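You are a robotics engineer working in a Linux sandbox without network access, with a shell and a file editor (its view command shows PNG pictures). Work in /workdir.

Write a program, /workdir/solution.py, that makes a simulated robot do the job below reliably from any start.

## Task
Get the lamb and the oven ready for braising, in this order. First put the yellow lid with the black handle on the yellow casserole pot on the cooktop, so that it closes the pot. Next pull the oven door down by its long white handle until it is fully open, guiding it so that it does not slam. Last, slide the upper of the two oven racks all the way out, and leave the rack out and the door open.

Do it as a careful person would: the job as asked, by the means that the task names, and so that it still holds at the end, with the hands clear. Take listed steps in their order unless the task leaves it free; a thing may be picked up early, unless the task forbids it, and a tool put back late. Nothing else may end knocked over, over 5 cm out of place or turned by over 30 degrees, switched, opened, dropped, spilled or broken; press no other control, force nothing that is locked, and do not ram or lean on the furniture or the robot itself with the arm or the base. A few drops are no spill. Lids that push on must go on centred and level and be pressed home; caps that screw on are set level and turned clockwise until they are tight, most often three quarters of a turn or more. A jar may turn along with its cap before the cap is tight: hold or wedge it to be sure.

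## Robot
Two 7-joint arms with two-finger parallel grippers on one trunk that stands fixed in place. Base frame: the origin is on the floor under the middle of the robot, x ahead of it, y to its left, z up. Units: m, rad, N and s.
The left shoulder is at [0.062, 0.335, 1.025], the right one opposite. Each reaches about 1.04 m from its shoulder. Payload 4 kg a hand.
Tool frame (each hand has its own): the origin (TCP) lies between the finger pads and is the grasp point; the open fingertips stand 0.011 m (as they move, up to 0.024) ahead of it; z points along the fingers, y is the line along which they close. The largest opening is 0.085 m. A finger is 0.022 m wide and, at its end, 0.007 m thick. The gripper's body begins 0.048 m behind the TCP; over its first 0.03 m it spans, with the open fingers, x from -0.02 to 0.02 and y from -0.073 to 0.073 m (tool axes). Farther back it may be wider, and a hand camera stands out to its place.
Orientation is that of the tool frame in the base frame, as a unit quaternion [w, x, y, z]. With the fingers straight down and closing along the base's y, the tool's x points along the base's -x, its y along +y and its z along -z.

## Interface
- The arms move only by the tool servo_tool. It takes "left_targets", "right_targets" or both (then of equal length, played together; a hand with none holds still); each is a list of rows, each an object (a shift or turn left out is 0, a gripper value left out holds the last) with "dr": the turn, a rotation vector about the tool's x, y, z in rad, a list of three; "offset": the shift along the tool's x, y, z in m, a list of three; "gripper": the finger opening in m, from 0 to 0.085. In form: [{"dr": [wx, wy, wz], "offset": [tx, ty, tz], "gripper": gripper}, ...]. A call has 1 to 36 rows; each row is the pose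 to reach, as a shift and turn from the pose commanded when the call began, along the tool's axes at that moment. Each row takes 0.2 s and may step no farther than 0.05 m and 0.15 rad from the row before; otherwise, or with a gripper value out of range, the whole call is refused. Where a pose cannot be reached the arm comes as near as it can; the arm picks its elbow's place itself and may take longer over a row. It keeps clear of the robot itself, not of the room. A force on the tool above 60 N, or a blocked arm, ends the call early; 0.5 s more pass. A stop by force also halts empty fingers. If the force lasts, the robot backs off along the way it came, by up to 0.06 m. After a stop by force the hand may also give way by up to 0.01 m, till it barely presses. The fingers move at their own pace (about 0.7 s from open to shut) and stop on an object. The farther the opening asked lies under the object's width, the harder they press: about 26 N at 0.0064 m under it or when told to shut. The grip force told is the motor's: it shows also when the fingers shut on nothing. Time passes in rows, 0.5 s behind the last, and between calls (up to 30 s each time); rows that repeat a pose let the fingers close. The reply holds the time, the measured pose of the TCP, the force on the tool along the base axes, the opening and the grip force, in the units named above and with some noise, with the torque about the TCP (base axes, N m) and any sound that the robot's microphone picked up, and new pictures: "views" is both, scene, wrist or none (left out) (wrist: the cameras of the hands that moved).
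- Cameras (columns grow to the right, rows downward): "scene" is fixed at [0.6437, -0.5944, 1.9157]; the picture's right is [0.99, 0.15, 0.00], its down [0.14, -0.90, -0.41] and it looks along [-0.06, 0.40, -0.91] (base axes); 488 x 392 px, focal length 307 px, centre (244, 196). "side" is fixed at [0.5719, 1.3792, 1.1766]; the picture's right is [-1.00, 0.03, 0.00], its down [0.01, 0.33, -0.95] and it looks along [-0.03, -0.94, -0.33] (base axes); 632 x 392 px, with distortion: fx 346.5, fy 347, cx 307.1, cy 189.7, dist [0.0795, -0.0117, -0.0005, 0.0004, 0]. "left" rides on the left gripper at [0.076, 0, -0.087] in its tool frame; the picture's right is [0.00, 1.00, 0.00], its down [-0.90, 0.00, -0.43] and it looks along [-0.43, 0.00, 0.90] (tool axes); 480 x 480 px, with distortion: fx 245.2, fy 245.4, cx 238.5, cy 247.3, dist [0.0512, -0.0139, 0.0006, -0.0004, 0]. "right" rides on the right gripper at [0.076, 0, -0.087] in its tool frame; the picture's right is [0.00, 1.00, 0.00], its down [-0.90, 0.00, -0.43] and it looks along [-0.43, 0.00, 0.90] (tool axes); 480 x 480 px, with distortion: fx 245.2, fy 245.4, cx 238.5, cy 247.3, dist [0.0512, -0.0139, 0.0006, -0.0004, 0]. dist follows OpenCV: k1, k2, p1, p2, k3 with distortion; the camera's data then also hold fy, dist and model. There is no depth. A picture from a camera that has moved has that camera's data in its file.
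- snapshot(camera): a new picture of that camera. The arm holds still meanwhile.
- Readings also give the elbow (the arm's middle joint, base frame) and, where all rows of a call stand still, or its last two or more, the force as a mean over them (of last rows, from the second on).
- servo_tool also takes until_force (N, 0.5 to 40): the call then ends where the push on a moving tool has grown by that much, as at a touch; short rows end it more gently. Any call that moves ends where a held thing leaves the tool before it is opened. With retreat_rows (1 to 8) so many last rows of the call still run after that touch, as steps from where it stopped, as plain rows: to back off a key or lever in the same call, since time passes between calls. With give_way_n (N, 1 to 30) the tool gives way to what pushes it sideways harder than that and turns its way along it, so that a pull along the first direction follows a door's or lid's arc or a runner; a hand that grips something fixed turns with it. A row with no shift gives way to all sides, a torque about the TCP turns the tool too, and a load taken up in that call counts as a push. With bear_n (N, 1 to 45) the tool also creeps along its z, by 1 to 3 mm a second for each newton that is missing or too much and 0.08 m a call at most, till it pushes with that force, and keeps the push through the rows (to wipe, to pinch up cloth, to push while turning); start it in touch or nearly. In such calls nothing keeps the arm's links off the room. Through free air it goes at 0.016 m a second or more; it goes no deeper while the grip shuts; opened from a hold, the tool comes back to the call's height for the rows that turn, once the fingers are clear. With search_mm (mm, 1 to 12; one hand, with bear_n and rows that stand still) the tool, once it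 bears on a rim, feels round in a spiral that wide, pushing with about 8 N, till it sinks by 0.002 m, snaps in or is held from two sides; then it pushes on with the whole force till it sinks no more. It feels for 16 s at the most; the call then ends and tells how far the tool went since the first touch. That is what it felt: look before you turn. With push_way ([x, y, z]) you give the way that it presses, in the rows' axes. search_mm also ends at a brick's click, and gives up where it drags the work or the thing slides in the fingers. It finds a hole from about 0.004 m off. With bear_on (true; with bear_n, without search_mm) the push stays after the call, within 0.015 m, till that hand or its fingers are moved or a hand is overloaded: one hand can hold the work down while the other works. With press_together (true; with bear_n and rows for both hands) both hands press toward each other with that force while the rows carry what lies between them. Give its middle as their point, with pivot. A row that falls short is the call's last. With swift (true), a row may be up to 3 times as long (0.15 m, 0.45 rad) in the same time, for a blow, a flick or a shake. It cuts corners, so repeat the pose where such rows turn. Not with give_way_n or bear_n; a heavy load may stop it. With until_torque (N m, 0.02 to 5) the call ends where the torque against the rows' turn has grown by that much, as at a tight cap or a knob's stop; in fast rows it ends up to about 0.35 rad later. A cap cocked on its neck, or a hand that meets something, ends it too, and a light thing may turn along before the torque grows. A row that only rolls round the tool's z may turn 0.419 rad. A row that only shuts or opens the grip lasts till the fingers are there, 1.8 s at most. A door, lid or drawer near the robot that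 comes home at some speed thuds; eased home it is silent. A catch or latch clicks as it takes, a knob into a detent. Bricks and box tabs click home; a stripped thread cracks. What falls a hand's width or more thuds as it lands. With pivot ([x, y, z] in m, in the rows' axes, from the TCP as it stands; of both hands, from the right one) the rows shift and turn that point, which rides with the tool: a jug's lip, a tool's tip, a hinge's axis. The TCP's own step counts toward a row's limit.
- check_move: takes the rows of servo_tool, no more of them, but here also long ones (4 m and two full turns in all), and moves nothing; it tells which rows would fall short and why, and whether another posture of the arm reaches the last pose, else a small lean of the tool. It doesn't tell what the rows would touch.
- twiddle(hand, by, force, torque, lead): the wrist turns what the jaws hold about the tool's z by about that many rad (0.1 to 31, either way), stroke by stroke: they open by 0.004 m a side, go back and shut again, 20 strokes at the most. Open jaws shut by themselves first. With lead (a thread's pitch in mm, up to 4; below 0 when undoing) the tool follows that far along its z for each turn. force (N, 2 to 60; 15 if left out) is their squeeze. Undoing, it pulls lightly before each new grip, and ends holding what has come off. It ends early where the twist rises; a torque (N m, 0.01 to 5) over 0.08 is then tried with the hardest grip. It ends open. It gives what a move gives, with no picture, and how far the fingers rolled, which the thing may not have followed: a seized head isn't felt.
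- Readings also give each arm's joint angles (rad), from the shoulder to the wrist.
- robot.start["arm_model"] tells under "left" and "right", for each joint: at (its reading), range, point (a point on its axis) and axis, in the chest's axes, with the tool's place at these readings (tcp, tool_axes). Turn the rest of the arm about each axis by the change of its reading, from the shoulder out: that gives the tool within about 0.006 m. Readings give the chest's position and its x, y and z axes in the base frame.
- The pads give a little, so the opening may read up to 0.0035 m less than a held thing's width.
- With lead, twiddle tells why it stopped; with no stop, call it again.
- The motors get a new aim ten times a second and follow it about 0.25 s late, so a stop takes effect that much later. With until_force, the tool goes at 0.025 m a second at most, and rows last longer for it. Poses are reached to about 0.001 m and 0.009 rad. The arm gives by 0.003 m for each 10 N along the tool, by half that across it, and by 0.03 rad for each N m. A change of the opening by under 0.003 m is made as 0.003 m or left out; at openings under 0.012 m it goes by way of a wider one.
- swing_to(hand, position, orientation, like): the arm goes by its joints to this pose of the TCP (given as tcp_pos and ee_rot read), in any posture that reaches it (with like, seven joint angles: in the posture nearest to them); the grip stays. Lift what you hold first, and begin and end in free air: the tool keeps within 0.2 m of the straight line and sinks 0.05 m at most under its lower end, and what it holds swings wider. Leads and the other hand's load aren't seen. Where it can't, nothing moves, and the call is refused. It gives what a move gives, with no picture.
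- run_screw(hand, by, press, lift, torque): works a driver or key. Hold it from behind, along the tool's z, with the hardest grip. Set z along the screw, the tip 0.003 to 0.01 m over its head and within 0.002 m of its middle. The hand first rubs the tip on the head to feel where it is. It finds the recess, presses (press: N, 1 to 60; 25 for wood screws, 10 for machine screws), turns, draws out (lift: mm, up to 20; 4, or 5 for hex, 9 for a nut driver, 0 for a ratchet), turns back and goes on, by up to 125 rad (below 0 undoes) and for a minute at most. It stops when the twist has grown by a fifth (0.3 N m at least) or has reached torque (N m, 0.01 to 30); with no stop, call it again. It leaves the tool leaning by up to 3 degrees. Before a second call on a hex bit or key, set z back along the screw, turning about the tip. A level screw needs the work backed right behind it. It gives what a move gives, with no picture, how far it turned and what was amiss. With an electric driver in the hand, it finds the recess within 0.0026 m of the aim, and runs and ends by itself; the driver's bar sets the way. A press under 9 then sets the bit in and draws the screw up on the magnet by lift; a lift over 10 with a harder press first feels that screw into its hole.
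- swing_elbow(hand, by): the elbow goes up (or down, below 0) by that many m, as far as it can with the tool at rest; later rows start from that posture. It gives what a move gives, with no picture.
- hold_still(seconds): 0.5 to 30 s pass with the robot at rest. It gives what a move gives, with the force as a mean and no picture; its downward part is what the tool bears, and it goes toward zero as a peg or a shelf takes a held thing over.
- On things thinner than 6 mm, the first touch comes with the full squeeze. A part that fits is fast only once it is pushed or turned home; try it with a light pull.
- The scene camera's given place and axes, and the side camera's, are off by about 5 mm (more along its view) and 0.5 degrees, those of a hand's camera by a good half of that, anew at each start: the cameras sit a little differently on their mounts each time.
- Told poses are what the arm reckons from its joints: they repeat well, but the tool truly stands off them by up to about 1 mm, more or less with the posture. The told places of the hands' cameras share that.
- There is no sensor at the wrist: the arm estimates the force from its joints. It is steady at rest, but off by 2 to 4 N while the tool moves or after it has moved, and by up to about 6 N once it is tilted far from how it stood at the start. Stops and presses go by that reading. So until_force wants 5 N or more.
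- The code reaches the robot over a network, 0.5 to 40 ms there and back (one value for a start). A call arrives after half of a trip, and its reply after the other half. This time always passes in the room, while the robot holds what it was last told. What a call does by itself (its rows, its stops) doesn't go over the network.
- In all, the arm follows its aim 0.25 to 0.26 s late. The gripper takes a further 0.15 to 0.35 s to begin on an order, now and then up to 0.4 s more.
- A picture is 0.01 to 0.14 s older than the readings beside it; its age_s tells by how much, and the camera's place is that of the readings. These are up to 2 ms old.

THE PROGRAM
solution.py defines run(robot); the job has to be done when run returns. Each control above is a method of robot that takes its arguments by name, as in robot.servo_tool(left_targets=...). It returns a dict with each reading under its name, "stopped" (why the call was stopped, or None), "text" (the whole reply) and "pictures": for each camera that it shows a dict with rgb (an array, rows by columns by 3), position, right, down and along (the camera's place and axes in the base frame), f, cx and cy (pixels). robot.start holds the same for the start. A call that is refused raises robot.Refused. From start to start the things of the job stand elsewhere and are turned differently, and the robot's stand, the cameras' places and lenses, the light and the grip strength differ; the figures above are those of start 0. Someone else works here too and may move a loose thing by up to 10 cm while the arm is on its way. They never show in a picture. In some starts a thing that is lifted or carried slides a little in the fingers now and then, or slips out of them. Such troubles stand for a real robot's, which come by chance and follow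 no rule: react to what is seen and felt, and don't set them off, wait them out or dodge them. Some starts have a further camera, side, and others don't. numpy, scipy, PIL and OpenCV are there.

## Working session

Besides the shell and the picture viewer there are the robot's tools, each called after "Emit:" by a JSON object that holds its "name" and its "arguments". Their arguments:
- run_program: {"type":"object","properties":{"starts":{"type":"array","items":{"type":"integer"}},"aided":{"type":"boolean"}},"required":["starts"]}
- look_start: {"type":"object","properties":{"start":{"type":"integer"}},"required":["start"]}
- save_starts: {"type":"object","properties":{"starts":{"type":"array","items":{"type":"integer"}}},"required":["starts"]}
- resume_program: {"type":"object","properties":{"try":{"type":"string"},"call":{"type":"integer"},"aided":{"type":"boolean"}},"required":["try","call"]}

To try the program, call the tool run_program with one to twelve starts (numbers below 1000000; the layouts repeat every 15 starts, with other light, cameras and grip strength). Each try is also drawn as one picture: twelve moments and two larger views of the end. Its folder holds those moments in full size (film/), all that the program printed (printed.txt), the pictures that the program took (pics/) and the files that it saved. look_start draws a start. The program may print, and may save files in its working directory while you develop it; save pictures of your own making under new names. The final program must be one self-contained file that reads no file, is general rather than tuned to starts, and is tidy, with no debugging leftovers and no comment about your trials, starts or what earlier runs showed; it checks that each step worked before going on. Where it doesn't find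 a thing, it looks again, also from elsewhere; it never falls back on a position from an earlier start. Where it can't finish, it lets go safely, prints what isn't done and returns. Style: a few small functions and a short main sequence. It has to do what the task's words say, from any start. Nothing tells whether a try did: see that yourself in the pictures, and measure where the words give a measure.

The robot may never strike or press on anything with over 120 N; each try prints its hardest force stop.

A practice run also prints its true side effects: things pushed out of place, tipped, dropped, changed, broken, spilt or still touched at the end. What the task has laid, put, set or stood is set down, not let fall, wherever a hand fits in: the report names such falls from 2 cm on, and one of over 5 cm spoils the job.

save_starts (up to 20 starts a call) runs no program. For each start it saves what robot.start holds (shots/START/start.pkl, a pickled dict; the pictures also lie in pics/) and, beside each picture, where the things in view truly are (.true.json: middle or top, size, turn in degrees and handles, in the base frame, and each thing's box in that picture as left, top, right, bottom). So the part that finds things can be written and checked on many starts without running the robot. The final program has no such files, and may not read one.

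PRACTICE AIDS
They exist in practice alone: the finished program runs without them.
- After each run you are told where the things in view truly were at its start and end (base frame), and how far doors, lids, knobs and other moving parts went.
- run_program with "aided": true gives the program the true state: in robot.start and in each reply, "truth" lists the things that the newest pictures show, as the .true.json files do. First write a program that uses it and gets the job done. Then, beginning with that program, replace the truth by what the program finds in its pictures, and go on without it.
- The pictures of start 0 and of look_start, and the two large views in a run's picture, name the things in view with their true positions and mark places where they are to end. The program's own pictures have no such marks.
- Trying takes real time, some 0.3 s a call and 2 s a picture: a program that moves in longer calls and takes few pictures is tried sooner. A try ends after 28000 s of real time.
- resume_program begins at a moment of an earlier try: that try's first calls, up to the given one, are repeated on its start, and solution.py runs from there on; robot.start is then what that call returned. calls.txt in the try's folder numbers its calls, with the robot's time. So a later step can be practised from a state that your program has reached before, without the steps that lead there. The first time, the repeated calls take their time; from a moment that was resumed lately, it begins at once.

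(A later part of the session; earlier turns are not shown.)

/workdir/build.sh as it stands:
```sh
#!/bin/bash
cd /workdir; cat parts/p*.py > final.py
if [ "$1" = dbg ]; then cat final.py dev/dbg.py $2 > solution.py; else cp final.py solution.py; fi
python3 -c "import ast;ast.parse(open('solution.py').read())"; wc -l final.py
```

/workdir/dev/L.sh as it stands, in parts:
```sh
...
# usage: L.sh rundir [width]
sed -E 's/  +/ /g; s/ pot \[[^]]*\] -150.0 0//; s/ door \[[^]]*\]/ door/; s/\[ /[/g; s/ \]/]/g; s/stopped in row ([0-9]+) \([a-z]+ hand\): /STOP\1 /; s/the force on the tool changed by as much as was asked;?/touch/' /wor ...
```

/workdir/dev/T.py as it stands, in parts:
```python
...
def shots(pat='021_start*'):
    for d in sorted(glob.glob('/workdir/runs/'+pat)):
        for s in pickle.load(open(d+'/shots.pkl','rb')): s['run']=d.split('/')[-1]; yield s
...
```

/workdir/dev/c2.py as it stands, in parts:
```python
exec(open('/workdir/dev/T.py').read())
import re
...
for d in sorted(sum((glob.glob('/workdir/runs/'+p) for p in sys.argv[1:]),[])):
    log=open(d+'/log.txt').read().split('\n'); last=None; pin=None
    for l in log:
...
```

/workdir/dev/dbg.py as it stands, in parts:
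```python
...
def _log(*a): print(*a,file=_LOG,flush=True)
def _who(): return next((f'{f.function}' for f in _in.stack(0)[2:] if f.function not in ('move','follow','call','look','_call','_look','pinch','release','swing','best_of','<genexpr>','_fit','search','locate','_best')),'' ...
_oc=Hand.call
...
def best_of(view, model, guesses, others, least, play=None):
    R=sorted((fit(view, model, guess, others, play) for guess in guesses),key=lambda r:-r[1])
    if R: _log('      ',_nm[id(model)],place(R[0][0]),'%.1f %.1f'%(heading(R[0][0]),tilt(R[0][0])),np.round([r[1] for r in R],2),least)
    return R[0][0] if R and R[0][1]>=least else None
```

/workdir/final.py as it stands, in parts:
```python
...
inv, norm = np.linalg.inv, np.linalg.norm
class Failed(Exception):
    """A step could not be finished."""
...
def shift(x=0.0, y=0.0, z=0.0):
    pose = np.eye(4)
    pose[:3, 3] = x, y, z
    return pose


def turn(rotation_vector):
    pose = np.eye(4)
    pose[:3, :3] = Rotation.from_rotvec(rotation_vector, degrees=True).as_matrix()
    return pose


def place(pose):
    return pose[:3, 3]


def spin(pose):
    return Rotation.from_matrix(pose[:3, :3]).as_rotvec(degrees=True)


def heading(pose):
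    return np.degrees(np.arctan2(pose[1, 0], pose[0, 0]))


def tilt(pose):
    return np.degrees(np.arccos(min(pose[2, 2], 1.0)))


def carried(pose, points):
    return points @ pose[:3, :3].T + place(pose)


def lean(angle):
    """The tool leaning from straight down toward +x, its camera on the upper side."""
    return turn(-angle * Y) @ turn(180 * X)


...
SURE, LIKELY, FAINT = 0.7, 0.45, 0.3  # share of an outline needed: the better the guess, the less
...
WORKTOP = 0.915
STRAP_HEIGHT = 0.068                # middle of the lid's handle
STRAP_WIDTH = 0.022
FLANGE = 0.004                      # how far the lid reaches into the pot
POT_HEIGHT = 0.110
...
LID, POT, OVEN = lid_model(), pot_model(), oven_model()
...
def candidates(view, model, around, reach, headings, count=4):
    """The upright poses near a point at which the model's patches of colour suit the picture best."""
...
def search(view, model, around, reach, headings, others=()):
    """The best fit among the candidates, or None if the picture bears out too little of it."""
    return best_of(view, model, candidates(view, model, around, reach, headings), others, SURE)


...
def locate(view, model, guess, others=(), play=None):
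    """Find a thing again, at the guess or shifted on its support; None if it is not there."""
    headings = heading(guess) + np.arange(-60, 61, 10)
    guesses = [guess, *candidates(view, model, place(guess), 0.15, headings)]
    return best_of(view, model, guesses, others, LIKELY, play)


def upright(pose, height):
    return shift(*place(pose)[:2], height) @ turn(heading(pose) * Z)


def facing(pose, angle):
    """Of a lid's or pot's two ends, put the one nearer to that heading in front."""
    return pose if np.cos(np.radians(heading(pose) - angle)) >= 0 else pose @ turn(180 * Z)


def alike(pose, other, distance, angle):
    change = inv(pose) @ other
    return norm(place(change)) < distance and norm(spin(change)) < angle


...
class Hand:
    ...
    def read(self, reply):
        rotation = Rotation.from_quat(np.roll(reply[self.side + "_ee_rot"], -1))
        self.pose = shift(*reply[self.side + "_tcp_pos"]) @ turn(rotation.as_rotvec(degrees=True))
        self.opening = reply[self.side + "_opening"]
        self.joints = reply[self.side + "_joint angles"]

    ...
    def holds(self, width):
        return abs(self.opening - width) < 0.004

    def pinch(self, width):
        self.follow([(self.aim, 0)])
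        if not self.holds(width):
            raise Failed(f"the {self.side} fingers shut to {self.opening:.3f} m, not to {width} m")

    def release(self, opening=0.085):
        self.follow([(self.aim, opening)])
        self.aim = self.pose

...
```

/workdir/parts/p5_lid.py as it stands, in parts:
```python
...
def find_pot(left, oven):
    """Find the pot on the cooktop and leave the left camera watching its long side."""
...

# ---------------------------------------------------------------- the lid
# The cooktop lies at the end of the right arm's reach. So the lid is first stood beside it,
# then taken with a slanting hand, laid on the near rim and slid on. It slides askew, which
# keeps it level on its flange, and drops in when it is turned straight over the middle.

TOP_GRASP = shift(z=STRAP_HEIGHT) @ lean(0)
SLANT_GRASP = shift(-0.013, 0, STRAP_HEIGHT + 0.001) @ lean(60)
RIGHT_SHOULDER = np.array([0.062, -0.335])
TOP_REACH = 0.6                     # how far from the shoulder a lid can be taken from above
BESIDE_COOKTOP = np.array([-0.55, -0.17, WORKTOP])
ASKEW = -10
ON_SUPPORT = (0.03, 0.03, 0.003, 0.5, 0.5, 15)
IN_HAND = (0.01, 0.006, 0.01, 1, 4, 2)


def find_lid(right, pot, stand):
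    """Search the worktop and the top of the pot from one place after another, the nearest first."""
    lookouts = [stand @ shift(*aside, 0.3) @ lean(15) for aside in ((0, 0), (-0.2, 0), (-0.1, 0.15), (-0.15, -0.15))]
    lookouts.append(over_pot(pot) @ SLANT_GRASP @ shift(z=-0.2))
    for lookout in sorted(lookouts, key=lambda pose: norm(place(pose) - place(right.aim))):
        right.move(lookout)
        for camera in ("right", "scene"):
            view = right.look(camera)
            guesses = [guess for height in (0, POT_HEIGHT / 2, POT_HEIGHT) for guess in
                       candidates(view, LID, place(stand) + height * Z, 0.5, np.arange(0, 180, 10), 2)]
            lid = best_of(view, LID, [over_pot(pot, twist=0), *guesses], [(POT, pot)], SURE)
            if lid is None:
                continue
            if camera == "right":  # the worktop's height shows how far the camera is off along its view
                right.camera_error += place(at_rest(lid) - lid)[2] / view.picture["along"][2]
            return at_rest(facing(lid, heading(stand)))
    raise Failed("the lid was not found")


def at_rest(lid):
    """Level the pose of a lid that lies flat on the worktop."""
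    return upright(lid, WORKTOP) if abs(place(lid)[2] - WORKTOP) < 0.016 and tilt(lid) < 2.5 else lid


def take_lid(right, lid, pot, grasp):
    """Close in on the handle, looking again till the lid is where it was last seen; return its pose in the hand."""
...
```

```bash
cd /workdir; python3 - <<'E'
s=open('parts/p5_lid.py').read()
a=s.index('# ---------------------------------------------------------------- the lid')
new='''# ---------------------------------------------------------------- the lid
# The cooktop lies at the end of the right arm's reach. So the lid is first stood beside it,
# then taken with a slanting hand, laid on the near rim and slid on. It slides askew, which
# keeps it level on its flange, and drops in when it is turned straight over the middle.

TOP_GRASP = shift(z=STRAP_HEIGHT) @ lean(0)
SLANT_GRASP = shift(-0.024, 0, STRAP_HEIGHT + 0.001) @ lean(60)  # the lid hangs level from the fingertips
RIGHT_SHOULDER = np.array([0.062, -0.335])
TOP_REACH = 0.6                     # how far from the shoulder a lid can be taken from above
BESIDE_COOKTOP = np.array([-0.55, -0.17, WORKTOP])
ASKEW = -10
ON_SUPPORT = (0.03, 0.03, 0.003, 0.5, 0.5, 15)
IN_HAND = (0.01, 0.006, 0.01, 1, 4, 2)


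def find_lid(right, pot, stand):
    """Search the worktop and the top of the pot from one place after another, the nearest first."""
    lookouts = [stand @ shift(*aside, 0.3) @ lean(15) for aside in ((0, 0), (-0.2, 0), (-0.1, 0.15), (-0.15, -0.15))]
    lookouts.append(over_pot(pot) @ SLANT_GRASP @ shift(z=-0.2))
    for lookout in sorted(lookouts, key=lambda pose: norm(place(pose) - place(right.aim))):
        right.move(lookout)
        for camera in ("right", "scene"):
            view = right.look(camera)
            guesses = [guess for height in (0, POT_HEIGHT / 2, POT_HEIGHT) for guess in
                       candidates(view, LID, place(stand) + height * Z, 0.5, np.arange(0, 180, 10), 2)]
            lid = best_of(view, LID, [over_pot(pot, twist=0), *guesses], [(POT, pot)], SURE)
            if lid is None:
                continue
            if camera == "right":  # the worktop's height shows how far the camera is off along its view
                right.camera_error += place(at_rest(lid) - lid)[2] / view.picture["along"][2]
            return at_rest(facing(lid, heading(stand)))
    raise Failed("the lid was not found")


def at_rest(lid):
    """Level the pose of a lid that lies flat on the worktop."""
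    return upright(lid, WORKTOP) if abs(place(lid)[2] - WORKTOP) < 0.016 and tilt(lid) < 2.5 else lid


def take_lid(right, lid, pot, grasp):
    """Close in on the handle, looking again at each distance till the lid is where it was last seen."""
    for distance in (0.1, 0.04):
        for _ in range(6):
            right.move(lid @ grasp @ shift(z=-distance), opening=0.085)
            seen = locate(right.look(), LID, lid, [(POT, pot)], ON_SUPPORT)
            if seen is None:
                raise Failed("the lid is no longer where it was")
            lid, before = at_rest(seen), lid
            if alike(lid, before, 0.006, 3):
                break
    if right.move(lid @ grasp, step=0.02, until_force=12):
        raise Failed("the hand met something on its way to the lid's handle")
    right.pinch(STRAP_WIDTH)


def set_down(right, pot, stand):
    """Lower a held lid onto the pot if it is well over it, else beside the cooktop; draw the hand back."""
    with suppress(Failed):
        if right.holds(STRAP_WIDTH):
            aside = (place(stand) - place(right.aim)) * (1, 1, 0)
            if norm(place(inv(pot) @ right.aim)[:2]) > 0.13 and norm(aside) > 0.06:
                right.move(shift(*aside) @ right.aim)
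            right.move(shift(z=WORKTOP + 0.045 - place(right.aim)[2]) @ right.aim, step=0.005, until_force=9)
    right.release()
    with suppress(Failed):
        right.move(shift(z=0.02) @ right.aim @ shift(z=-0.06))


def stand_lid(right, lid, pot, stand):
    """Carry the lid, low over the worktop, to where the slanting hand can take it."""
    far = norm(place(lid)[:2] - RIGHT_SHOULDER) > TOP_REACH and abs(heading(inv(stand) @ lid)) < 45
    grasp = SLANT_GRASP if far else TOP_GRASP
    take_lid(right, lid, pot, grasp)
    right.move(shift(z=0.025) @ right.aim, step=0.012)
    right.move(upright(stand, place(lid)[2] + 0.025) @ grasp, step=0.03)


def over_pot(pot, along=0.0, across=0.0, above=0.0, twist=ASKEW):
    """A pose of the lid, from riding on the middle of the rim."""
    return pot @ shift(along, across, POT_HEIGHT + above) @ turn(twist * Z)


def watch(left, lid, pot):
    """The lid and the pot as the left camera sees them, both in one picture."""
    view = left.look()
    pot = locate(view, POT, pot, [(LID, lid)])
    if pot is None:
        raise Failed("the pot is no longer in sight")
    return best_of(view, LID, [lid], [(POT, pot)], FAINT, IN_HAND), upright(pot, place(pot)[2])


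class HeldLid:
    """The lid in the slanting right hand, steered by what the left camera sees of it and the pot."""

    def __init__(self, left, right, pot):
        self.left, self.right, self.pot = left, right, pot
        self.look()

    def look(self):
        ideal = self.right.pose @ inv(SLANT_GRASP)
        seen, self.pot = watch(self.left, ideal, self.pot)
        lid = ideal if seen is None else seen
        self.offset = inv(self.pot) @ lid
        self.aim = shift(*(ideal - lid)[:3] @ (0, 0, STRAP_HEIGHT, 1)) @ self.pot

    def move(self, *stations, step=0.01):
        self.right.move(*(over_pot(self.aim, *station) @ SLANT_GRASP for station in stations), step=step)

    def slide_on(self):
        self.move((-0.19, 0, 0.033), step=0.03)
        self.look()
        self.move((-0.14, 0, 0.013), (-0.03, 0, 0.013), (-0.03, 0, 0.006))
        self.look()
        self.move((-0.011, 0, 0.006))

    def seat(self):
        """Turn it straight over the middle and stir it till the hand feels it drop in."""
        riding, low = place(self.right.pose)[2], -FLANGE / 2
        self.move((0, 0, 0.002, 0), (0, 0, low, 0), step=0.006)
        for radius in (0.003, 0.005, 0.007):
            if riding - place(self.right.pose)[2] > 0.7 * FLANGE:
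                return
            self.look()
            if place(self.offset)[0] < -SHORT:
                raise Failed("the lid caught on the far rim")
            circle = [(1.3 * radius * np.cos(a), radius * np.sin(a), low, 0) for a in np.linspace(0, 2 * np.pi, 13)]
            self.move(*circle, (0, 0, low, 0))


def closes(lid, pot):
    offset = inv(over_pot(pot, above=-FLANGE, twist=0)) @ lid
    return np.all(abs(place(offset)) < (0.006, 0.008, 0.007)) and norm(spin(offset)) < 4


def advance_lid(left, right, lid, pot, stand):
    """Take the lid one stage on from where it lies; it is still in the hand afterwards."""
    on_pot = place(lid)[2] > WORKTOP + POT_HEIGHT - 0.02
    if not on_pot and not alike(lid, stand, 0.03, 10):
        return stand_lid(right, lid, pot, stand)
    take_lid(right, lid, pot, SLANT_GRASP)
    if not on_pot:
        right.move(shift(z=POT_HEIGHT + 0.035) @ right.aim, step=0.025)
    held = HeldLid(left, right, pot)
    if place(held.aim)[2] > WORKTOP + 0.01 or tilt(held.offset) > 8 and not on_pot:
        raise Failed("the lid has slid too far in the fingers")
    if place(held.offset)[0] < -SHORT:
        held.slide_on()
    held.seat()


def close_pot(left, right, oven):
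    pot = find_pot(left, oven)
    stand = shift(*carried(oven, BESIDE_COOKTOP)) @ turn((heading(pot) + ASKEW) * Z)
    right.move(right.aim @ turn(np.degrees(right.joints[6]) * Z))
    for _ in range(30):
        lid = find_lid(right, pot, stand)
        seen, pot = watch(left, lid, pot)
        if seen is not None and closes(seen, pot):
            return
        try:
            advance_lid(left, right, lid, pot, stand)
        except Failed as trouble:
            print(f"Starting over with the lid: {trouble}")
        set_down(right, pot, stand)
    raise Failed("the lid would not go on")
'''
new=new.replace("ASKEW = -10\n","ASKEW = -10\nSHORT = 0.009                       # a lid this far short of the middle cannot be stirred in\n")
open('parts/p5_lid.py','w').write(s[:a]+new)
s=open('dev/dbg.py').read()
s=s.replace("'search','locate','_best')","'search','locate','_best','watch','__init__','_hl')")
s+='''
_ohl=HeldLid.look
def _hl(self):
    _ohl(self); _log('      HELD off',np.round(1000*(place(self.offset)-POT_HEIGHT*Z),1),np.round(spin(self.offset),1),'aim-pot',np.round(1000*(place(self.aim)-place(self.pot)),1),'aimz %.1f'%(1000*(place(self.aim)[2]-WORKTOP)))
HeldLid.look=_hl
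'''
open('dev/dbg.py','w').write(s)
E
./build.sh dbg
cat > dev/S.py <<'E'
exec(open('/workdir/dev/T.py').read())
import re
for d in sorted(sum((glob.glob('/workdir/runs/'+p) for p in sys.argv[1:]),[]),key=lambda d:(d.split('_')[0],int(d.split('start')[-1]))):
    log=open(d+'/log.txt').read().split('\n'); out=[]; tr=''
    for l in log:
        m=re.match(r'\s*([\d.]+) (\w) (\w+)\s+p=\[([^\]]*)\] F=\[([^\]]*)\] op=([\d.]+) q=\[([^\]]*)\](.*)',l)
        if m:
            p,F,q=(np.array(m[k].split(),float) for k in (4,5,7))
            if m[3] in('slide_on','seat') and p[0]>0.83: out.append('%s z%.1f F%.0f/%.0f q%.2f'%(m[3][:2],(p[2]-1.09)*1000,norm(F[:2]),F[2],q[3]))
            if re.search('sound|reach|limit|blocked|left the',m[8]): out.append('!!'+m[3]+m[8][:70].replace('stopped in row','').replace('(right hand): the held thing',''))
        m=re.search(r'LOOK.* lid \[([^\]]*)\] (\S+) (\S+) .*pot \[([^\]]*)\]',l)
        if m:
            e=carried(turn(-30*Z),np.array(m[1].split(','),float)-np.array(m[4].split(','),float))*1000-[0,0,92]; tr='%.0f,%.0f,%.0f,t%s'%(*e,m[3])
        m=re.search(r'HELD off \[([^\]]*)\] \[([^\]]*)\].*aimz (\S+)',l)
        if m: out.append('[%s ~ %.0f,%.0f,%.0f,t%.0f a%s]'%(tr,*np.array(m[1].split(),float),float(m[2].split()[1]),m[3]))
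    print(d.split('/')[-1],' '.join(out)[:900])
E
```

```text
741 final.py
```

Emit:
{"name": "run_program", "arguments": {"starts": [4,5,8,10,11,13], "aided": true}}

```text
start 4: the program ran to its end; ended at 160 s after 72 calls; force stops 0; side effects: none; picture: runs/032_start4/film.png
truly, at the start (base frame, m): casserole lid middle [0.506, -0.341, 0.952], turned -107.0 degrees; casserole pot middle [0.922, -0.38, 0.97], turned -150.0 degrees; oven door middle [0.834, 0.057, 0.516], turned to -0.0 degrees (shut 0.0, open 88.0); front right burner knob middle [0.597, -0.144, 0.848], turned to 0.0 degrees (shut 0.0, open 190.0)
truly, at the end (base frame, m): casserole lid middle [0.921, -0.382, 1.058], turned -150.0 degrees; casserole pot middle [0.922, -0.38, 0.97], turned -150.0 degrees; oven door middle [0.628, 0.263, 0.263], turned to 88.0 degrees (shut 0.0, open 88.0); upper oven rack middle [0.841, 0.05, 0.596], slid to 0.2677 (shut 0.0, open 0.27); back right burner knob middle [0.667, -0.073, 0.848], turned to 0.0 degrees (shut 0.0, open 190.0); oven dial middle [0.816, 0.075, 0.848], turned to 0.0 degrees (shut 0.0, open 240.0); front right burner knob middle [0.597, -0.144, 0.848], turned to 0.0 degrees (shut 0.0, open 190.0); pink cutting board middle [0.637, -0.707, 0.922], turned -135.0 degrees; back left burner knob middle [0.964, 0.224, 0.848], turned to 0.0 degrees (shut 0.0, open 190.0)
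truly, parts that move: oven door turns from 0 (shut) to 88 (open) degrees: -0 at the start, -0 to 88 on the way, 88 at the end; front right burner knob turns from 0 (shut) to 190 (open) degrees: 0 at the start, 0 to 0 on the way, 0 at the end; oven dial turns from 0 (shut) to 240 (open) degrees: 0 at the start, 0 to 0 on the way, 0 at the end; back right burner knob turns from 0 (shut) to 190 (open) degrees: 0 at the start, 0 to 0 on the way, 0 at the end; back left burner knob turns from 0 (shut) to 190 (open) degrees: 0 at the start, 0 to 0 on the way, 0 at the end; top kitchen unit drawer slides from 0 (shut) to 635 (open) mm: 0 at the start, 0 to 0 on the way, 0 at the end; second kitchen unit drawer slides from 0 (shut) to 635 (open) mm: 0 at the start, 0 to 0 on the way, 0 at the end; front left burner knob turns from 0 (shut) to 190 (open) degrees: 0 at the start, 0 to 0 on the way, 0 at the end
Done: the pot is closed, the door is open and the upper rack is out.

start 5: the program ran to its end; ended at 158 s after 74 calls; force stops 0; side effects: none; picture: runs/032_start5/film.png
truly, at the start (base frame, m): casserole lid middle [0.454, -0.287, 0.952], turned 55.0 degrees; casserole pot middle [0.922, -0.38, 0.97], turned -150.0 degrees; oven door middle [0.834, 0.057, 0.516], turned to -0.0 degrees (shut 0.0, open 88.0); front right burner knob middle [0.597, -0.144, 0.848], turned to 0.0 degrees (shut 0.0, open 190.0)
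truly, at the end (base frame, m): casserole lid middle [0.921, -0.378, 1.058], turned 30.0 degrees; casserole pot middle [0.921, -0.38, 0.97], turned -150.0 degrees; oven door middle [0.628, 0.262, 0.263], turned to 88.0 degrees (shut 0.0, open 88.0); upper oven rack middle [0.84, 0.051, 0.596], slid to 0.27 (shut 0.0, open 0.27); back right burner knob middle [0.667, -0.073, 0.848], turned to 0.0 degrees (shut 0.0, open 190.0); oven dial middle [0.816, 0.075, 0.848], turned to 0.0 degrees (shut 0.0, open 240.0); front right burner knob middle [0.597, -0.144, 0.848], turned to 0.0 degrees (shut 0.0, open 190.0); pink cutting board middle [0.636, -0.707, 0.922], turned -135.0 degrees; back left burner knob middle [0.964, 0.224, 0.848], turned to 0.0 degrees (shut 0.0, open 190.0)
truly, parts that move: oven door turns from 0 (shut) to 88 (open) degrees: -0 at the start, -0 to 88 on the way, 88 at the end; front right burner knob turns from 0 (shut) to 190 (open) degrees: 0 at the start, 0 to 0 on the way, 0 at the end; oven dial turns from 0 (shut) to 240 (open) degrees: 0 at the start, 0 to 0 on the way, 0 at the end; back right burner knob turns from 0 (shut) to 190 (open) degrees: 0 at the start, 0 to 0 on the way, 0 at the end; back left burner knob turns from 0 (shut) to 190 (open) degrees: 0 at the start, 0 to 0 on the way, 0 at the end; top kitchen unit drawer slides from 0 (shut) to 635 (open) mm: 0 at the start, 0 to 0 on the way, 0 at the end; second kitchen unit drawer slides from 0 (shut) to 635 (open) mm: 0 at the start, 0 to 0 on the way, 0 at the end; front left burner knob turns from 0 (shut) to 190 (open) degrees: 0 at the start, 0 to 0 on the way, 0 at the end
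Done: the pot is closed, the door is open and the upper rack is out.

start 8: the program ran to its end; ended at 82 s after 58 calls; force stops 0; side effects: casserole was pushed out of place; onion wedge was pushed out of place; onion wedge was pushed out of place; picture: runs/032_start8/film.png
truly, at the start (base frame, m): casserole lid middle [0.388, -0.37, 0.952], turned 134.0 degrees; casserole pot middle [0.958, -0.344, 0.97], turned -150.0 degrees; oven door middle [0.869, 0.092, 0.516], turned to -0.0 degrees (shut 0.0, open 88.0)
truly, at the end (base frame, m): casserole lid middle [0.962, -0.4, 1.003], turned -146.0 degrees; casserole pot middle [1.161, -0.213, 0.97], turned -118.0 degrees; oven door middle [0.869, 0.092, 0.516], turned to -0.0 degrees (shut 0.0, open 88.0); back right burner knob middle [0.703, -0.038, 0.848], turned to 0.0 degrees (shut 0.0, open 190.0); front right burner knob middle [0.632, -0.108, 0.848], turned to 0.0 degrees (shut 0.0, open 190.0); oven dial middle [0.851, 0.111, 0.848], turned to 0.0 degrees (shut 0.0, open 240.0); mushroom gills middle [0.383, -0.732, 0.958], turned -115.0 degrees; mushroom gills middle [0.401, -0.737, 0.958], turned -115.0 degrees; mushroom gills middle [0.371, -0.738, 0.958], turned -115.0 degrees; mushroom gills middle [0.417, -0.748, 0.958], turned -115.0 degrees; mushroom stem middle [0.389, -0.764, 0.969], turned -115.0 degrees; mushroom gills middle [0.361, -0.757, 0.958], turned -115.0 degrees; mushroom gills middle [0.42, -0.761, 0.958], turned -115.0 degrees; portobello mushroom middle [0.389, -0.764, 0.951], turned -115.0 degrees; mushroom gills middle [0.358, -0.773, 0.958], turned -115.0 degrees; mushroom gills middle [0.412, -0.781, 0.958], turned -115.0 degrees
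truly, parts that move: oven door turns from 0 (shut) to 88 (open) degrees: -0 at the start, -0 to -0 on the way, -0 at the end; oven dial turns from 0 (shut) to 240 (open) degrees: 0 at the start, 0 to 0 on the way, 0 at the end; back right burner knob turns from 0 (shut) to 190 (open) degrees: 0 at the start, 0 to 0 on the way, 0 at the end; back left burner knob turns from 0 (shut) to 190 (open) degrees: 0 at the start, 0 to 0 on the way, 0 at the end; front right burner knob turns from 0 (shut) to 190 (open) degrees: 0 at the start, 0 to 0 on the way, 0 at the end; front left burner knob turns from 0 (shut) to 190 (open) degrees: 0 at the start, 0 to 0 on the way, 0 at the end; top kitchen unit drawer slides from 0 (shut) to 635 (open) mm: 0 at the start, 0 to 0 on the way, 0 at the end; second kitchen unit drawer slides from 0 (shut) to 635 (open) mm: 0 at the start, 0 to 0 on the way, 0 at the end
Starting over with the lid: stopped in row 21 (right hand): the arm was blocked; the commanded pose is now the measured one
Stopped: the lid was not found. Not done: lid on the pot, oven door open, upper rack out.

start 10: the program ran to its end; ended at 212 s after 118 calls; force stops 0; side effects: none; picture: runs/032_start10/film.png
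truly, at the start (base frame, m): casserole lid middle [0.434, -0.378, 0.952], turned 116.0 degrees; casserole pot middle [0.922, -0.38, 0.97], turned -150.0 degrees; oven door middle [0.834, 0.057, 0.516], turned to -0.0 degrees (shut 0.0, open 88.0); front right burner knob middle [0.597, -0.144, 0.848], turned to 0.0 degrees (shut 0.0, open 190.0)
truly, at the end (base frame, m): casserole lid middle [0.924, -0.381, 1.058], turned -150.0 degrees; casserole pot middle [0.923, -0.38, 0.97], turned -150.0 degrees; oven door middle [0.628, 0.263, 0.263], turned to 88.0 degrees (shut 0.0, open 88.0); upper oven rack middle [0.84, 0.051, 0.596], slid to 0.27 (shut 0.0, open 0.27); oven dial middle [0.816, 0.075, 0.848], turned to 0.0 degrees (shut 0.0, open 240.0); back right burner knob middle [0.667, -0.073, 0.848], turned to 0.0 degrees (shut 0.0, open 190.0); front right burner knob middle [0.597, -0.144, 0.848], turned to 0.0 degrees (shut 0.0, open 190.0); pink cutting board middle [0.637, -0.707, 0.922], turned -135.0 degrees; back left burner knob middle [0.964, 0.224, 0.848], turned to 0.0 degrees (shut 0.0, open 190.0)
truly, parts that move: oven door turns from 0 (shut) to 88 (open) degrees: -0 at the start, -0 to 88 on the way, 88 at the end; front right burner knob turns from 0 (shut) to 190 (open) degrees: 0 at the start, 0 to 0 on the way, 0 at the end; oven dial turns from 0 (shut) to 240 (open) degrees: 0 at the start, 0 to 0 on the way, 0 at the end; back left burner knob turns from 0 (shut) to 190 (open) degrees: 0 at the start, 0 to 0 on the way, 0 at the end; back right burner knob turns from 0 (shut) to 190 (open) degrees: 0 at the start, 0 to 0 on the way, 0 at the end; front left burner knob turns from 0 (shut) to 190 (open) degrees: 0 at the start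, 0 to 0 on the way, 0 at the end; top kitchen unit drawer slides from 0 (shut) to 635 (open) mm: 0 at the start, 0 to 0 on the way, 0 at the end; second kitchen unit drawer slides from 0 (shut) to 635 (open) mm: 0 at the start, 0 to 0 on the way, 0 at the end
Starting over with the lid: stopped in row 4 (right hand): the held thing left the tool; the commanded pose is now the measured one
Starting over with the lid: stopped in row 5 (right hand): the held thing left the tool; the commanded pose is now the measured one
Done: the pot is closed, the door is open and the upper rack is out.

start 11: the program ran to its end; ended at 163 s after 72 calls; force stops 0; side effects: none; picture: runs/032_start11/film.png
truly, at the start (base frame, m): casserole lid middle [0.458, -0.363, 0.952], turned -66.0 degrees; casserole pot middle [0.958, -0.345, 0.97], turned -150.0 degrees; oven door middle [0.869, 0.092, 0.516], turned to -0.0 degrees (shut 0.0, open 88.0); front right burner knob middle [0.632, -0.109, 0.848], turned to 0.0 degrees (shut 0.0, open 190.0)
truly, at the end (base frame, m): casserole lid middle [0.957, -0.346, 1.058], turned 29.0 degrees; casserole pot middle [0.958, -0.345, 0.97], turned -150.0 degrees; oven door middle [0.663, 0.298, 0.263], turned to 88.0 degrees (shut 0.0, open 88.0); upper oven rack middle [0.875, 0.087, 0.596], slid to 0.27 (shut 0.0, open 0.27); oven dial middle [0.851, 0.111, 0.848], turned to 0.0 degrees (shut 0.0, open 240.0); back right burner knob middle [0.703, -0.038, 0.848], turned to 0.0 degrees (shut 0.0, open 190.0); front right burner knob middle [0.632, -0.109, 0.848], turned to 0.0 degrees (shut 0.0, open 190.0); pink cutting board middle [0.672, -0.672, 0.922], turned -135.0 degrees; back left burner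 knob middle [1.0, 0.259, 0.848], turned to 0.0 degrees (shut 0.0, open 190.0)
truly, parts that move: oven door turns from 0 (shut) to 88 (open) degrees: -0 at the start, -0 to 88 on the way, 88 at the end; front right burner knob turns from 0 (shut) to 190 (open) degrees: 0 at the start, 0 to 0 on the way, 0 at the end; oven dial turns from 0 (shut) to 240 (open) degrees: 0 at the start, 0 to 0 on the way, 0 at the end; back left burner knob turns from 0 (shut) to 190 (open) degrees: 0 at the start, 0 to 0 on the way, 0 at the end; back right burner knob turns from 0 (shut) to 190 (open) degrees: 0 at the start, 0 to 0 on the way, 0 at the end; front left burner knob turns from 0 (shut) to 190 (open) degrees: 0 at the start, 0 to 0 on the way, 0 at the end; top kitchen unit drawer slides from 0 (shut) to 635 (open) mm: 0 at the start, 0 to 0 on the way, 0 at the end; second kitchen unit drawer slides from 0 (shut) to 635 (open) mm: 0 at the start, 0 to 0 on the way, 0 at the end
Done: the pot is closed, the door is open and the upper rack is out.

start 13: the program ran to its end; ended at 544 s after 415 calls; force stops 0; side effects: casserole was pushed out of place; picture: runs/032_start13/film.png
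truly, at the start (base frame, m): casserole lid middle [0.561, -0.337, 0.952], turned -138.0 degrees; casserole pot middle [0.958, -0.344, 0.97], turned -150.0 degrees; oven door middle [0.869, 0.092, 0.516], turned to -0.0 degrees (shut 0.0, open 88.0); front right burner knob middle [0.632, -0.108, 0.848], turned to 0.0 degrees (shut 0.0, open 190.0)
truly, at the end (base frame, m): casserole lid middle [0.598, -0.416, 0.952], turned -160.0 degrees; casserole pot middle [1.147, -0.237, 0.97], turned -127.0 degrees; oven door middle [0.869, 0.092, 0.516], turned to -0.0 degrees (shut 0.0, open 88.0); back right burner knob middle [0.703, -0.038, 0.848], turned to 0.0 degrees (shut 0.0, open 190.0); top kitchen unit drawer middle [0.518, -0.526, 0.79], slid to 0.0 (shut 0.0, open 0.635); front right burner knob middle [0.632, -0.108, 0.848], turned to 0.0 degrees (shut 0.0, open 190.0); pink cutting board middle [0.672, -0.672, 0.922], turned -135.0 degrees; oven dial middle [0.851, 0.111, 0.848], turned to 0.0 degrees (shut 0.0, open 240.0); mushroom stem middle [0.389, -0.764, 0.969], turned -115.0 degrees; portobello mushroom middle [0.389, -0.764, 0.951], turned -115.0 degrees; lamb shank middle [1.096, -0.25, 0.952], turned -118.0 degrees; second kitchen unit drawer middle [0.518, -0.526, 0.643], slid to 0.0 (shut 0.0, open 0.635); onion wedge middle [1.157, -0.19, 0.978], turned -163.0 degrees
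truly, parts that move: oven door turns from 0 (shut) to 88 (open) degrees: -0 at the start, -0 to -0 on the way, -0 at the end; front right burner knob turns from 0 (shut) to 190 (open) degrees: 0 at the start, 0 to 0 on the way, 0 at the end; oven dial turns from 0 (shut) to 240 (open) degrees: 0 at the start, 0 to 0 on the way, 0 at the end; back left burner knob turns from 0 (shut) to 190 (open) degrees: 0 at the start, 0 to 0 on the way, 0 at the end; back right burner knob turns from 0 (shut) to 190 (open) degrees: 0 at the start, 0 to 0 on the way, 0 at the end; front left burner knob turns from 0 (shut) to 190 (open) degrees: 0 at the start, 0 to 0 on the way, 0 at the end; top kitchen unit drawer slides from 0 (shut) to 635 (open) mm: 0 at the start, 0 to 0 on the way, 0 at the end; second kitchen unit drawer slides from 0 (shut) to 635 (open) mm: 0 at the start, 0 to 0 on the way, 0 at the end
d in row 4 (right hand): the held thing left the tool; the commanded pose is now the measured one
Starting over with the lid: stopped in row 5 (right hand): the held thing left the tool; the commanded pose is now the measured one
Starting over with the lid: the lid has slid too far in the fingers
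Starting over with the lid: the lid has slid too far in the fingers
Starting over with the lid: stopped in row 6 (right hand): the held thing left the tool; the commanded pose is now the measured one
Starting over with the lid: the lid has slid too far in the fingers
Starting over with the lid: stopped in row 10 (right hand): the held thing left the tool; the commanded pose is now the measured one
Starting over with the lid: the lid has slid too far in the fingers
Starting over with the lid: stopped in row 5 (right hand): the held thing left the tool; the commanded pose is now the measured one
Starting over with the lid: stopped in row 6 (right hand): the held thing left the tool; the commanded pose is now the measured one
Starting over with the lid: stopped in row 6 (right hand): the held thing left the tool; the commanded pose is now the measured one
Starting over with the lid: stopped in row 8 (right hand): the held thing left the tool; the commanded pose is now the measured one
Starting over with the lid: stopped in row 8 (right hand): the held thing left the tool; the commanded pose is now the measured one
Starting over with the lid: stopped in row 9 (right hand): the held thing left the tool; the commanded pose is now the measured one
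Starting over with the lid: the lid has slid too far in the fingers
Starting over with the lid: the lid has slid too far in the fingers
Starting over with the lid: stopped in row 10 (right hand): the held thing left the tool; the commanded pose is now the measured one
Starting over with the lid: the lid is no longer where it was
Starting over with the lid: the lid is no longer where it was
Starting over with the lid: the lid is no longer where it was
Starting over with the lid: the lid is no longer where it was
Starting over with the lid: stopped in row 7 (right hand): the held thing left the tool; the commanded pose is now the measured one
Starting over with the lid: stopped in row 5 (right hand): the held thing left the tool; the commanded pose is now the measured one
Starting over with the lid: the lid has slid too far in the fingers
Stopped: the lid would not go on. Not done: lid on the pot, oven door open, upper rack out.
```

```bash
cd /workdir; python3 dev/S.py '032*'
```

```text
032_start4 [-351,128,27,t8 ~ -353,132,30,t7 a5.2] [-198,-2,25,t10 ~ -203,-6,27,t10 a10.7] sl z20.1 F4/-9 q1.11 [-32,-1,4,t3 ~ -33,-1,4,t3 a11.7] sl z17.2 F2/-8 q1.03 se z12.9 F1/-7 q0.79
032_start5 [-355,130,34,t0 ~ -352,137,37,t1 a-2.5] [-191,-4,26,t1 ~ -191,-7,28,t1 a-0.7] sl z4.4 F3/-11 q1.14 [-29,0,0,t0 ~ -28,-2,2,t0 a-1.3] sl z4.6 F4/-11 q1.09 se z3.2 F3/-7 q0.89 [-1,3,-2,t1 ~ -1,1,-1,t0 a0.1] se z1.3 F5/-10 q0.86
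032_start8 [-349,134,29,t6 ~ -352,132,30,t6 a4.4] [-273,26,18,t10 ~ -267,88,20,t10 a15.4] sl z-38.7 F2/-4 q0.02 !!slide_on  21 (right hand): the arm was blocked; the commanded po
032_start10 [-342,130,27,t4 ~ -343,132,29,t3 a7.2] !!slide_on  4  left the tool; the comm !!advance_lid  5  left the tool; the comm [-342,134,33,t0 ~ -336,145,34,t-0 a-1.2] [-191,-7,26,t0 ~ -191,-13,24,t-0 a1.5] sl z13.4 F2/-6 q1.12 [-32,3,-1,t1 ~ -32,2,1,t2 a8.8] sl z13.5 F8/-10 q1.08 se z13.1 F5/-4 q0.88 [-4,0,-2,t1 ~ -5,1,1,t1 a8.4] se z10.5 F3/-6 q0.79
032_start11 [-343,132,32,t0 ~ -344,127,32,t-0 a0.1] [-191,3,32,t0 ~ -191,-2,31,t-0 a1.0] sl z4.7 F3/-12 q0.98 [-30,2,0,t0 ~ -29,2,2,t-0 a-0.9] sl z4.9 F4/-12 q0.89 se z0.9 F5/-8 q0.63
032_start13 !!stand_lid  4  left the tool; the comm !!stand_lid  5  left the tool; the comm [-346,118,20,t5 ~ -344,127,23,t4 a10.0] [-358,120,19,t5 ~ -355,130,21,t5 a12.8] !!advance_lid  6  left the tool; the comm [-379,118,17,t9 ~ -377,127,20,t8 a14.3] [-374,114,32,t1 ~ -367,126,36,t-0 a-3.0] [-199,-9,12,t6 ~ -200,-6,14,t6 a15.7] sl z37.0 F2/1 q1.15 !!slide_on  10  left the tool; the com !!set_down  11  left the tool; the com [-359,117,22,t5 ~ -355,133,26,t4 a10.4] !!advance_lid  5  left the tool; the comm !!advance_lid  6  left the tool; the comm !!advance_lid  6  left the tool; the comm [-375,115,24,t2 ~ -370,124,28,t2 a5.0] !!slide_on  8  left the tool; the comm [-432,134,12,t10 ~ -413,173,29,t0 a5.6] !!slide_on  8  left the tool; the comm [-404,130,25,t2 ~ -388,173,28,t2 a6.6] !!slide_on  9  left the tool; the comm [-408,128,16,t6 ~ -392,176,21,t6 a10.7] [-409,126,19,t5 ~ -396,166,21,t5 a13.1] 
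```

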